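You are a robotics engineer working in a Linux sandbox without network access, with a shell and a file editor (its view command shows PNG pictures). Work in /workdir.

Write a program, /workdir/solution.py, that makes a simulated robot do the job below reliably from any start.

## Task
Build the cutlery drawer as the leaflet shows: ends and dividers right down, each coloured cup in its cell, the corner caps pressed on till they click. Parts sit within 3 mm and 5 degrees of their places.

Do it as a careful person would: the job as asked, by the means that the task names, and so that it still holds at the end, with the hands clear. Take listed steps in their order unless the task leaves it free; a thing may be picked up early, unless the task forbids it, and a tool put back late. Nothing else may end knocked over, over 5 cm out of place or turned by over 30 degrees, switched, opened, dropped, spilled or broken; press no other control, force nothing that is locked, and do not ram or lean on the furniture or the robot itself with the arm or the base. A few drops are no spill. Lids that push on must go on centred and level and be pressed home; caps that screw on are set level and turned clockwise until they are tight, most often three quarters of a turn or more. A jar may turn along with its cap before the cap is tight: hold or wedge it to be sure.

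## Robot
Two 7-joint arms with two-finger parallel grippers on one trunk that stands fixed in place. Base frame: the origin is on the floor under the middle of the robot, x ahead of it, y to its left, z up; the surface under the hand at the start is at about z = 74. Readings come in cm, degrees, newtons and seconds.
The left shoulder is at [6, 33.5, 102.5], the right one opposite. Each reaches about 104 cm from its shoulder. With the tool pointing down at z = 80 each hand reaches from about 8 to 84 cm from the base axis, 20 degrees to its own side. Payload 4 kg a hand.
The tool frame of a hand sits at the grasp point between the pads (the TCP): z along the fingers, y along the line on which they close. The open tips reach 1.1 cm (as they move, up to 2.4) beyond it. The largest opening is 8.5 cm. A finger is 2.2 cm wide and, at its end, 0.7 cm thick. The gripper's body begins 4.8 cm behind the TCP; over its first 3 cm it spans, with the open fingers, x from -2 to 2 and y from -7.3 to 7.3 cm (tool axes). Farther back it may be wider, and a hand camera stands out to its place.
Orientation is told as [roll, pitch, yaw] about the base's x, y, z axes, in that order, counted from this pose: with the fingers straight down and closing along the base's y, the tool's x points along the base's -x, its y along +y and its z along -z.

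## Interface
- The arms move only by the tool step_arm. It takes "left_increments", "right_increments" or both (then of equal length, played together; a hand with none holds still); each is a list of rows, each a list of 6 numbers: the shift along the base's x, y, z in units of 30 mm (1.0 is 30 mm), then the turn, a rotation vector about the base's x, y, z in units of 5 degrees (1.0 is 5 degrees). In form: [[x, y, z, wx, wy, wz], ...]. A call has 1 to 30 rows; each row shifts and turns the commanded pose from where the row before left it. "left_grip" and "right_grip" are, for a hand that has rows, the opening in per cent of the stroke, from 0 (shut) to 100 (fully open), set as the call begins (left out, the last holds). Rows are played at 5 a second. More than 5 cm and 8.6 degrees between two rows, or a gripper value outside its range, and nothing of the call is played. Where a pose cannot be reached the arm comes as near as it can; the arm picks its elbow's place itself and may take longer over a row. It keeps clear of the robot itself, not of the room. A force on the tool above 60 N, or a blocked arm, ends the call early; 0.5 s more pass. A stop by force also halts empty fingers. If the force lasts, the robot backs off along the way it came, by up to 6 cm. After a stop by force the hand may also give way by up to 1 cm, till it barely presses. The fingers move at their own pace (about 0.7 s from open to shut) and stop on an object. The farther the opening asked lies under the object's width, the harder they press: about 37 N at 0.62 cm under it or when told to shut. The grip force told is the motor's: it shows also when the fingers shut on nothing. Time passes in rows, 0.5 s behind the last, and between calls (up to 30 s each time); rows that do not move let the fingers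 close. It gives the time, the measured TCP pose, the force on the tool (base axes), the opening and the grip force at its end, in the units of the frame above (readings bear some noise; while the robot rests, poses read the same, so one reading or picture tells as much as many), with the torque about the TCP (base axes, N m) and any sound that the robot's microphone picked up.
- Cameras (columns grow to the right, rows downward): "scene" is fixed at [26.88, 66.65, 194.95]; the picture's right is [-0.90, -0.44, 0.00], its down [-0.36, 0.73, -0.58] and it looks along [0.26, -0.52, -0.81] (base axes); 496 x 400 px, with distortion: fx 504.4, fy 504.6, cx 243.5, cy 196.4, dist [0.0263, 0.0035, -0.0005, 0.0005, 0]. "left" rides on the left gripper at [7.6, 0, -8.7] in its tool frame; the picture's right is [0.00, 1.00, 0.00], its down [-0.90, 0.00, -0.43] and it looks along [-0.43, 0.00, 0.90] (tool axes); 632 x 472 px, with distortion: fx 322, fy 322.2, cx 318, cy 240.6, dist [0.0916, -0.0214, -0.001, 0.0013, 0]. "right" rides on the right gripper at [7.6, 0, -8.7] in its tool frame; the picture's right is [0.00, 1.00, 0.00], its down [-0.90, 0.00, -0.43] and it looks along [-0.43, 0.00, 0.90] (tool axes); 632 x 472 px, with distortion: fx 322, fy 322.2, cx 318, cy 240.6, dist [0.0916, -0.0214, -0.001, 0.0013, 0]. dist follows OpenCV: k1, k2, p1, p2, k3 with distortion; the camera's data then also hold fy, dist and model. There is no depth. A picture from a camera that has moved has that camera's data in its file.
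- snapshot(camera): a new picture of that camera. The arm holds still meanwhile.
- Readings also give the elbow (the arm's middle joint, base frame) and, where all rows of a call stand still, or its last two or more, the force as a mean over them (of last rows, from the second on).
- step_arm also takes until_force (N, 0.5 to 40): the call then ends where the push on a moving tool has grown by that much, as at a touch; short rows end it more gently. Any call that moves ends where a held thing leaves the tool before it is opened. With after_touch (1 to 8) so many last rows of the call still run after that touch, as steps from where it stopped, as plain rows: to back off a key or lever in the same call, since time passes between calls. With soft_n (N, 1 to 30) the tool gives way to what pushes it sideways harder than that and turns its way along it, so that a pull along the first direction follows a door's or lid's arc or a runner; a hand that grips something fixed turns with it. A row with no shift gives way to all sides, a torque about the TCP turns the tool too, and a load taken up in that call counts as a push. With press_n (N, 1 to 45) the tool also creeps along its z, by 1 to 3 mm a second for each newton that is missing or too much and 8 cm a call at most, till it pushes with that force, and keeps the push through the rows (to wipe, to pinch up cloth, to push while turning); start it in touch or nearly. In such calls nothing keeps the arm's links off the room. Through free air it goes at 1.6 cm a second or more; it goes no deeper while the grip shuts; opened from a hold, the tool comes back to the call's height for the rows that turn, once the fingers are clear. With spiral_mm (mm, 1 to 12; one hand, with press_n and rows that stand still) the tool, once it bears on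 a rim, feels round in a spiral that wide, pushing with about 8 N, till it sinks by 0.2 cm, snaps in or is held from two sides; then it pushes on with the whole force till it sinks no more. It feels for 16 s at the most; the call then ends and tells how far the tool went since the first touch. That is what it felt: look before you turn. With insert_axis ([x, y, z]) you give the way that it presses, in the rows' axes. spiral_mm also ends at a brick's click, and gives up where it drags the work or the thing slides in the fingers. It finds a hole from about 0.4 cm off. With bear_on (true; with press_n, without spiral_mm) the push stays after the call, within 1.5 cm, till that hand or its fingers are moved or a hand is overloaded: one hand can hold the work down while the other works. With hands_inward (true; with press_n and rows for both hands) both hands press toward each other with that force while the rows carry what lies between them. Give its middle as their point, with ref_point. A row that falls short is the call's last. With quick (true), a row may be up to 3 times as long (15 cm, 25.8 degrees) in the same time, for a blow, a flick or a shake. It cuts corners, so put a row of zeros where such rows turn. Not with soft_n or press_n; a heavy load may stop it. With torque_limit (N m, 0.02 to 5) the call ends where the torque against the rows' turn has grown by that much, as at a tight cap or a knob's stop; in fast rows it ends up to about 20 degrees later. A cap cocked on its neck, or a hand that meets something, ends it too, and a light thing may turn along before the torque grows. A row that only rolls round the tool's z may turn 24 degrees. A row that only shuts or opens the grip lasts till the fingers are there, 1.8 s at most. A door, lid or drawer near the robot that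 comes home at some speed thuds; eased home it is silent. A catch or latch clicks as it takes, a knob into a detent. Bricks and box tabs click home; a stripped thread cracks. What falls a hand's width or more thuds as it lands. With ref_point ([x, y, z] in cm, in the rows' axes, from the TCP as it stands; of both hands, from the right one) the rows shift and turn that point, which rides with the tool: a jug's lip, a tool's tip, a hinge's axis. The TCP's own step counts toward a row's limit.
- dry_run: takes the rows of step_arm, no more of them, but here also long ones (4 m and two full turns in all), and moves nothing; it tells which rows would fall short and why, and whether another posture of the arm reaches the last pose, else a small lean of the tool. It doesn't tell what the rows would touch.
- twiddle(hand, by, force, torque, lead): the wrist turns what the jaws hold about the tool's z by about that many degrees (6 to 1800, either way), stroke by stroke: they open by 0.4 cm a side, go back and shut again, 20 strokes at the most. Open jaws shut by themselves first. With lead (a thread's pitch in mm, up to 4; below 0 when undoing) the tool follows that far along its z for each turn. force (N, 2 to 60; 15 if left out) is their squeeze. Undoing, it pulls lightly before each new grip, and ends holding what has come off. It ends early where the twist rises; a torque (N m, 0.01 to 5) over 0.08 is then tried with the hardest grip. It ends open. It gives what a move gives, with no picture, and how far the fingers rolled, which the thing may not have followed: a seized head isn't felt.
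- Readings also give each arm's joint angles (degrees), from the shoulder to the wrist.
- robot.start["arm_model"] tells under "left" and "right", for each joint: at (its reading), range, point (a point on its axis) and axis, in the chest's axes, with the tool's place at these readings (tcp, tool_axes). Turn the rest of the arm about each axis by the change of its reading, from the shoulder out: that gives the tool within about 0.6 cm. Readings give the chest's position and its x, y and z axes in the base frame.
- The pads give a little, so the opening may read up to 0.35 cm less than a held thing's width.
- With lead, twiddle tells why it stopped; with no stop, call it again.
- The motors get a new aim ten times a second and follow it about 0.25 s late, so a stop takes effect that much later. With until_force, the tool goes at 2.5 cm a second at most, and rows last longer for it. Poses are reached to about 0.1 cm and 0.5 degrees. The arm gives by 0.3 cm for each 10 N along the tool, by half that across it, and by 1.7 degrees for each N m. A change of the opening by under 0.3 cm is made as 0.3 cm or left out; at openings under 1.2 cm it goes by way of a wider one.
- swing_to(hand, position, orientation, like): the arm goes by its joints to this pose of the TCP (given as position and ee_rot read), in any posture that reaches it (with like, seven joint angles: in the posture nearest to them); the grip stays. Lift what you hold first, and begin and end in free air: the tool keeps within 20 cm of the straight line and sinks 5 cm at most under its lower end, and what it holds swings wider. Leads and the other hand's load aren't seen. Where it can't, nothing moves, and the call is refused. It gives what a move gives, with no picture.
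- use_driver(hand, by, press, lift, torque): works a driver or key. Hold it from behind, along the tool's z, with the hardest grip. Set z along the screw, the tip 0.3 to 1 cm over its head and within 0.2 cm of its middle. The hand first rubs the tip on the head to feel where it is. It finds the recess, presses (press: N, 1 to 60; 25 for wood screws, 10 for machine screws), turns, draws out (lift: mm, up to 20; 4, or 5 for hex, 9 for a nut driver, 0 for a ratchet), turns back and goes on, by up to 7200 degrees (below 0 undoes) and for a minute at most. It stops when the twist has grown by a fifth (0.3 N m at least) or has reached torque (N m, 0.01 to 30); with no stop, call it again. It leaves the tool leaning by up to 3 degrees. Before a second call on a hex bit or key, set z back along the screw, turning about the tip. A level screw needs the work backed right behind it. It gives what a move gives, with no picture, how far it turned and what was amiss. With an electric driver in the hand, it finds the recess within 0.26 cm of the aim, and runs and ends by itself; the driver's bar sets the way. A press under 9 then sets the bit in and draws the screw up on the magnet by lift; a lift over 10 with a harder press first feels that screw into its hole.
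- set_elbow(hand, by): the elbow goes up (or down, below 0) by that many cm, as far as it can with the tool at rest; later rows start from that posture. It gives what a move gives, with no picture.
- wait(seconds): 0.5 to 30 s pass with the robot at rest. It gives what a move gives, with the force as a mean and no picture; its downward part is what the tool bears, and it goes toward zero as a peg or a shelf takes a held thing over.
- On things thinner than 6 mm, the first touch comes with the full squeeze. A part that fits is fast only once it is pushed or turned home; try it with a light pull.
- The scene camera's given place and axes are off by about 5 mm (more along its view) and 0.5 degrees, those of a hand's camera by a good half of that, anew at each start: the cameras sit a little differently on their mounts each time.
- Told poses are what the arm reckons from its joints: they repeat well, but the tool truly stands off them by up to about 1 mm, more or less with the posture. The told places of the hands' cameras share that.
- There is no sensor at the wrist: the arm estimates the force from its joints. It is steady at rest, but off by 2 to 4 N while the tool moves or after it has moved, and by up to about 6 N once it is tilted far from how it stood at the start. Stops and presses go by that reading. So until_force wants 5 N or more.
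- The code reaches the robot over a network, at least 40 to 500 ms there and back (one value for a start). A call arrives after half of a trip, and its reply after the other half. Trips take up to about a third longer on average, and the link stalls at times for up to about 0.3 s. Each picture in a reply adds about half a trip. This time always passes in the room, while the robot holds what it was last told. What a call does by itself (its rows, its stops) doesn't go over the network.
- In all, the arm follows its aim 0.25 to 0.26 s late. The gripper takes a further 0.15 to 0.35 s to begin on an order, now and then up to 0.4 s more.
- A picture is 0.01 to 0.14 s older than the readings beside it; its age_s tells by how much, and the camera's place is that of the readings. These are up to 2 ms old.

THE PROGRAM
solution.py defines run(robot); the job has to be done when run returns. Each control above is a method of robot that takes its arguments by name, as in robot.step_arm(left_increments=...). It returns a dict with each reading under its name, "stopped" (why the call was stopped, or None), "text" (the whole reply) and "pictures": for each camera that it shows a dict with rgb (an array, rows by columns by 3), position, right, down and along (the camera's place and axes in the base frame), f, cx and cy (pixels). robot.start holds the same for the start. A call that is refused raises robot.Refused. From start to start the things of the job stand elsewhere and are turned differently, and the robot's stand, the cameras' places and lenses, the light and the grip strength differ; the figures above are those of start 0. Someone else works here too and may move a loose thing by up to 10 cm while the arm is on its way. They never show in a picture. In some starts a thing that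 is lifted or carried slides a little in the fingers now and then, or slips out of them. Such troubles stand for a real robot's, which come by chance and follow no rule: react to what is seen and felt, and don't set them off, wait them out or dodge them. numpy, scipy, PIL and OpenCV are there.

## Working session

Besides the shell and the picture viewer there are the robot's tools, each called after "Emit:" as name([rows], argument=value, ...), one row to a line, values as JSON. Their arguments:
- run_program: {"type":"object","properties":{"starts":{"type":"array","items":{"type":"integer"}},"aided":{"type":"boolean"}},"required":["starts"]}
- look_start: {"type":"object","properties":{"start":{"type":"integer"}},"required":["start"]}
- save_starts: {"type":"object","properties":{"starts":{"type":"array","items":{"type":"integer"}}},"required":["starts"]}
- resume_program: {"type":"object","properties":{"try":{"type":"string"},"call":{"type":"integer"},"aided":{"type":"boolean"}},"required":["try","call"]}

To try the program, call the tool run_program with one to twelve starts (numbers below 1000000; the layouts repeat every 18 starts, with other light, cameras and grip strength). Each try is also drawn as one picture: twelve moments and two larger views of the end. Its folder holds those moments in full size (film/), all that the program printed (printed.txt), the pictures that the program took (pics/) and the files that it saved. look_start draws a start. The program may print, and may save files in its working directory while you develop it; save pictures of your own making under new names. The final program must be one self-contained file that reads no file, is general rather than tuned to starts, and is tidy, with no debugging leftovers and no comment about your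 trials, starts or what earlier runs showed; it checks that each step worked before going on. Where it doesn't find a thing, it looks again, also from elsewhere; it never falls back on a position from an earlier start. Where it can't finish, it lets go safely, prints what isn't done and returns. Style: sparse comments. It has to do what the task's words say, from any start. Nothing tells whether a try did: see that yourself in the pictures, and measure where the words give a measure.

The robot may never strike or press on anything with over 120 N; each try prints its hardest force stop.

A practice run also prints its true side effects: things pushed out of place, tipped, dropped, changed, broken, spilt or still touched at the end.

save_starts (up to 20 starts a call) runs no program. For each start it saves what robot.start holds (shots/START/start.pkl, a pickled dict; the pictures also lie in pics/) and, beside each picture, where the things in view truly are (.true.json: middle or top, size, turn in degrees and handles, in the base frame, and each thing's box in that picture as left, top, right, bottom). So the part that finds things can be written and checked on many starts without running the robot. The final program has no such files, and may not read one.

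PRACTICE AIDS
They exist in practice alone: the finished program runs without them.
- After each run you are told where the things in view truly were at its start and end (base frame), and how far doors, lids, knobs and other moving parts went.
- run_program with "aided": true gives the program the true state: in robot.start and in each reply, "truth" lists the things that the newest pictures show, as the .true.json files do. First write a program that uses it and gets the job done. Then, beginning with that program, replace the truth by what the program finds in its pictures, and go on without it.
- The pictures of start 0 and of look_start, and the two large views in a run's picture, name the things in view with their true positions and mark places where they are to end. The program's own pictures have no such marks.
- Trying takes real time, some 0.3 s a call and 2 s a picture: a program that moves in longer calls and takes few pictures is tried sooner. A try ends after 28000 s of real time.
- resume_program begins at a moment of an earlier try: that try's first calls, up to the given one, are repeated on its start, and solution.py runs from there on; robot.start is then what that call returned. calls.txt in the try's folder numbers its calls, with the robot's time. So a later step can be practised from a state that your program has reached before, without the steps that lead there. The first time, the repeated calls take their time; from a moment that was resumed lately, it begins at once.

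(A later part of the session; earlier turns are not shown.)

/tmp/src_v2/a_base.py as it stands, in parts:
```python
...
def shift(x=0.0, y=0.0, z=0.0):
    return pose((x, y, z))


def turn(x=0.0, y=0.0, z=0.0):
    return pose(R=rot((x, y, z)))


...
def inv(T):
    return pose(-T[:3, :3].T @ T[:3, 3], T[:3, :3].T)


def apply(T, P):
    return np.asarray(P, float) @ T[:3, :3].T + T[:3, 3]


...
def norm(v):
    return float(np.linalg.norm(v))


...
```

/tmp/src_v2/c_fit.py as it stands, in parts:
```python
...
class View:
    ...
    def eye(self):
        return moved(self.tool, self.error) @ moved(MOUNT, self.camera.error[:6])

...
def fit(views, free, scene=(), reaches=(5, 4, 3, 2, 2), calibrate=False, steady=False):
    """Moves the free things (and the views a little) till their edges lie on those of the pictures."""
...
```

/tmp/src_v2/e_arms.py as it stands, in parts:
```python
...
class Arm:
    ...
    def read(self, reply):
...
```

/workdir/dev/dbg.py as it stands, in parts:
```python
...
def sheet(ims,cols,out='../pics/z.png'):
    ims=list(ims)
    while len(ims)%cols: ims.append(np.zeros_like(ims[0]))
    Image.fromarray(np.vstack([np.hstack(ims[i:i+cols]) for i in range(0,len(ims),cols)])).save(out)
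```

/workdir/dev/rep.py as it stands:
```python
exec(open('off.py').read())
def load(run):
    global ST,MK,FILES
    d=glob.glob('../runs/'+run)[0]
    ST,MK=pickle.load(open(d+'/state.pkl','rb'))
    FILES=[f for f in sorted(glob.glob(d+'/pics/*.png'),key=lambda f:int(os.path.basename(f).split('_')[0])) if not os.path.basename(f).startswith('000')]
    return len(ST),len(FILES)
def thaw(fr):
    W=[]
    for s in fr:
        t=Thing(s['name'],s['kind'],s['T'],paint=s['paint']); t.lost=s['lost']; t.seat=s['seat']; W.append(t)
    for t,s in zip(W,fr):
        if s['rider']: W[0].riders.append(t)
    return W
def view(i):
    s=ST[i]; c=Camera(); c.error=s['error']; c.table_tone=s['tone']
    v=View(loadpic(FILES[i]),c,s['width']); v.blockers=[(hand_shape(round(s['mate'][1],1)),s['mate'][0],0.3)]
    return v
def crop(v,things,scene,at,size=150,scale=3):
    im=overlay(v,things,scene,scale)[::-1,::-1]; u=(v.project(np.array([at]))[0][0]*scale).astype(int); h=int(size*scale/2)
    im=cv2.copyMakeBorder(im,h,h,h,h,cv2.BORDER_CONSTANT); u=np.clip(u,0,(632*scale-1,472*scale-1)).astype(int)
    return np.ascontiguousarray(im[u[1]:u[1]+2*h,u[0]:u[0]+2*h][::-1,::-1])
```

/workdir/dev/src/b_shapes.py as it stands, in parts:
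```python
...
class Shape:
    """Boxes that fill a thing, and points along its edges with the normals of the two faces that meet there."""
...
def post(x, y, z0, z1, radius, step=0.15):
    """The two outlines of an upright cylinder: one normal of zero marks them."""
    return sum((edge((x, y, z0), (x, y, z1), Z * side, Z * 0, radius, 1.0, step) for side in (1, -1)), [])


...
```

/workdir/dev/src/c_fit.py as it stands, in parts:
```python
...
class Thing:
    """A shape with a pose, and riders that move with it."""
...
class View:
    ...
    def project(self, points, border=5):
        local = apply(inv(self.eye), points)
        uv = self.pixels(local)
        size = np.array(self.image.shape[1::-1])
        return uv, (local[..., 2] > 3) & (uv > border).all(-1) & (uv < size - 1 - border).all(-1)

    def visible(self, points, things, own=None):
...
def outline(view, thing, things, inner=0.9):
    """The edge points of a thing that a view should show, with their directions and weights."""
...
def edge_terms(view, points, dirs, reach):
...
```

View /workdir/pics/z1.png

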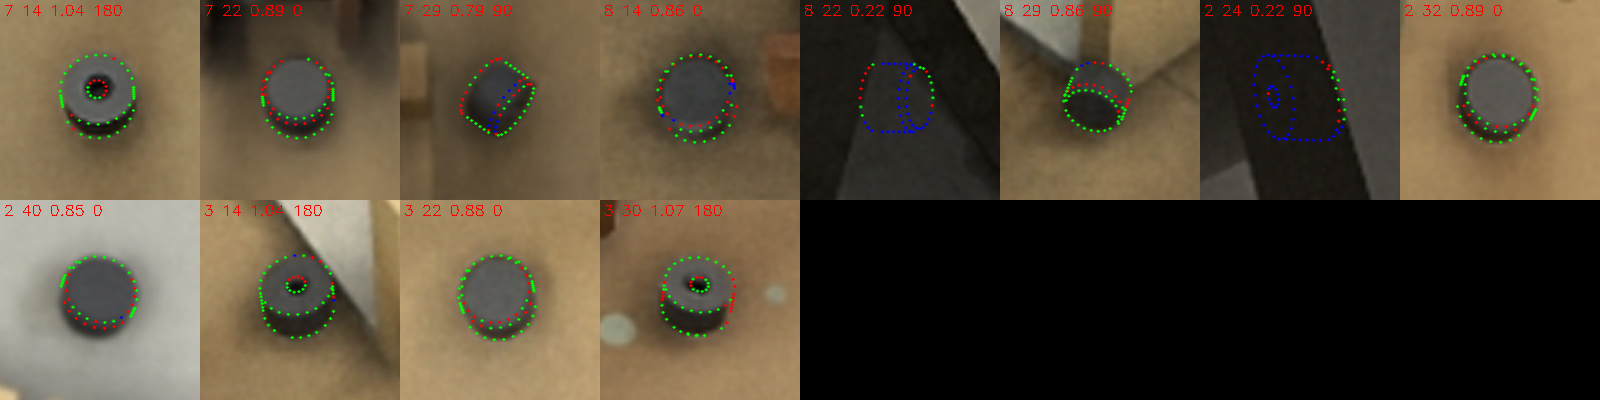

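```bash
cd /workdir/dev; cat > d2.py <<'E'
exec(open('rep.py').read())
ims=[]
for s,a in ((4,74),):
    load(f'025_start{s}')
    k,at,a,b=[d for d in pickle.load(open(f'../runs/025_start{s}/drops.pkl','rb')) if d[2]==a][0]
    W=thaw(pickle.load(open(f'/tmp/fell_{s}_{a}.pkl','rb'))[0]); t=W[k]; vs=[view(i) for i in range(a,b)]; known=[w for w in W if not w.lost and w is not t]
    c=apply(t.T,t.shape.middle)
    for v in (vs+vs)[:6]: ims.append(cv2.resize(crop(v,[t],known+[t],c,280,1.5),(420,420)))
sheet(ims,3,'../pics/z.png')
E
python3 d2.py
```

```text
(no output)
```

View /workdir/pics/z.png

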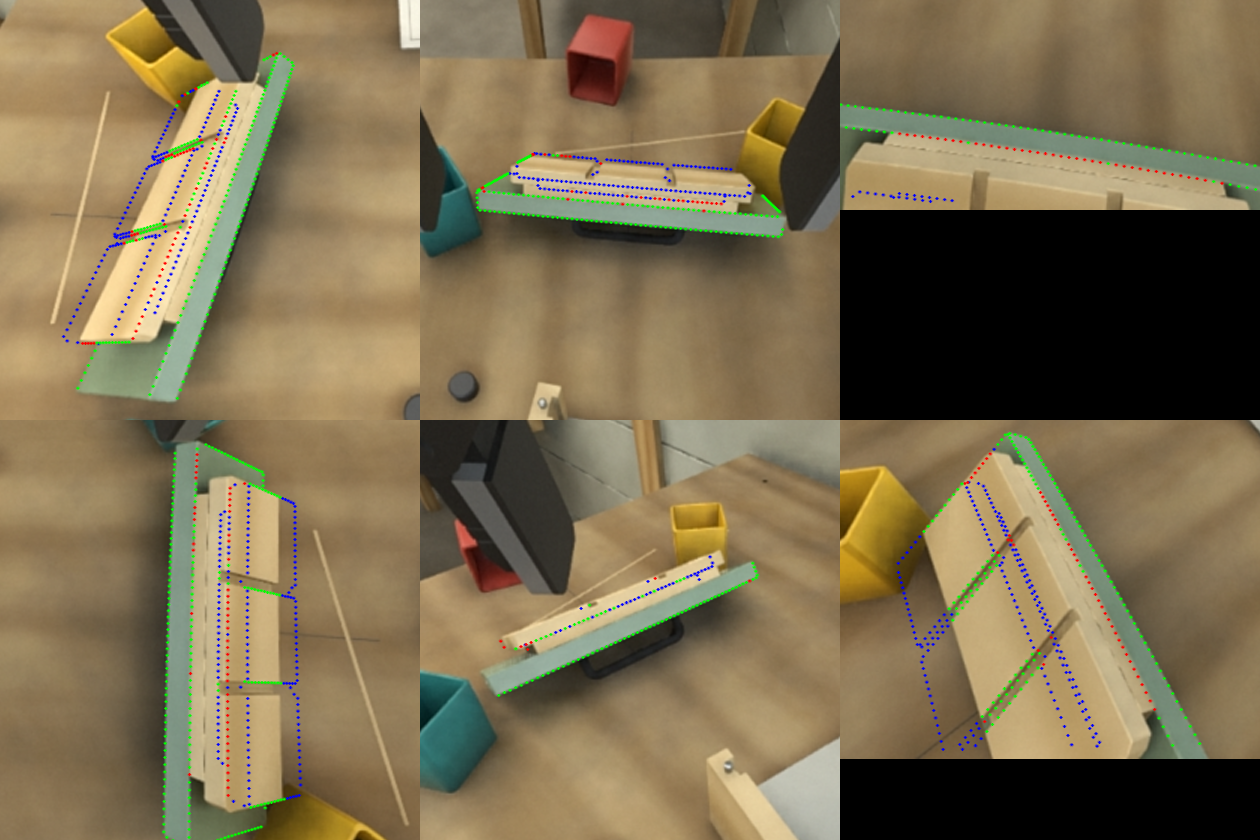

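```bash
cd /workdir/dev; cat > d3.py <<'E'
exec(open('rep.py').read())
for run in ('024_start39','024_start43','024_start41'):
    load(run)
    c=[]
    for i,s in enumerate(ST):
        if not s['things']: continue
        W=thaw(s['things']); t=[w for w in W if w.kind=='front'][0]
        if s['load'] is not None or t.lost or t.seat is None: continue
        v=view(i); e=apply(inv(t.T),v.eye[:3,3]); p=apply(t.T,[(-5,0,5)])
        if v.project(p)[1][0] and e[0]<-3 and len(v.visible(apply(t.T,[(-6.6,y,5) for y in(-4,4)]),W,t))==2 and norm(e)<55:
            t.T=t.T; fit([v],[W[0]],W,steady=True); c.append((v,t.T))
    best=[]
    for r in (0.35,0.4,0.45,0.5):
      sh=Shape([(0,0,0,0,0,0)],post(0,0,-3.5,3.5,r,0.5))
      for x in np.arange(-6.3,-5.3,.05):
        for z in np.arange(4.4,6,.1):
            sc=0
            for v,T in c[:14]:
                h=Thing('h','cap',T@shift(x,0,z)@turn(x=90)); h.shape=sh
                P,D,w=outline(v,h,[])
                if len(P): G,o,st,_=edge_terms(v,P,D,np.full(len(P),2.)); sc+=(np.clip(st/15,0,1)*np.exp(-(o/.6)**2)).sum()
            best.append((round(sc),r,round(x,2),round(z,2)))
    print(run,len(c),sorted(best)[::-1][:4],flush=True)
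E
timeout 560 python3 d3.py
```

```text
024_start39 10 [(124, 0.4, np.float64(-5.7), np.float64(5.9)), (121, 0.4, np.float64(-5.6), np.float64(5.0)), (120, 0.4, np.float64(-5.6), np.float64(5.1)), (120, 0.4, np.float64(-5.65), np.float64(5.6))]
024_start43 8 [(171, 0.45, np.float64(-5.6), np.float64(4.8)), (166, 0.45, np.float64(-5.55), np.float64(4.7)), (151, 0.45, np.float64(-5.6), np.float64(4.7)), (145, 0.45, np.float64(-5.55), np.float64(4.6))]
024_start41 3 [(52, 0.35, np.float64(-5.65), np.float64(4.6)), (52, 0.35, np.float64(-5.7), np.float64(5.0)), (48, 0.35, np.float64(-5.65), np.float64(4.5)), (47, 0.35, np.float64(-5.7), np.float64(4.9))]
```

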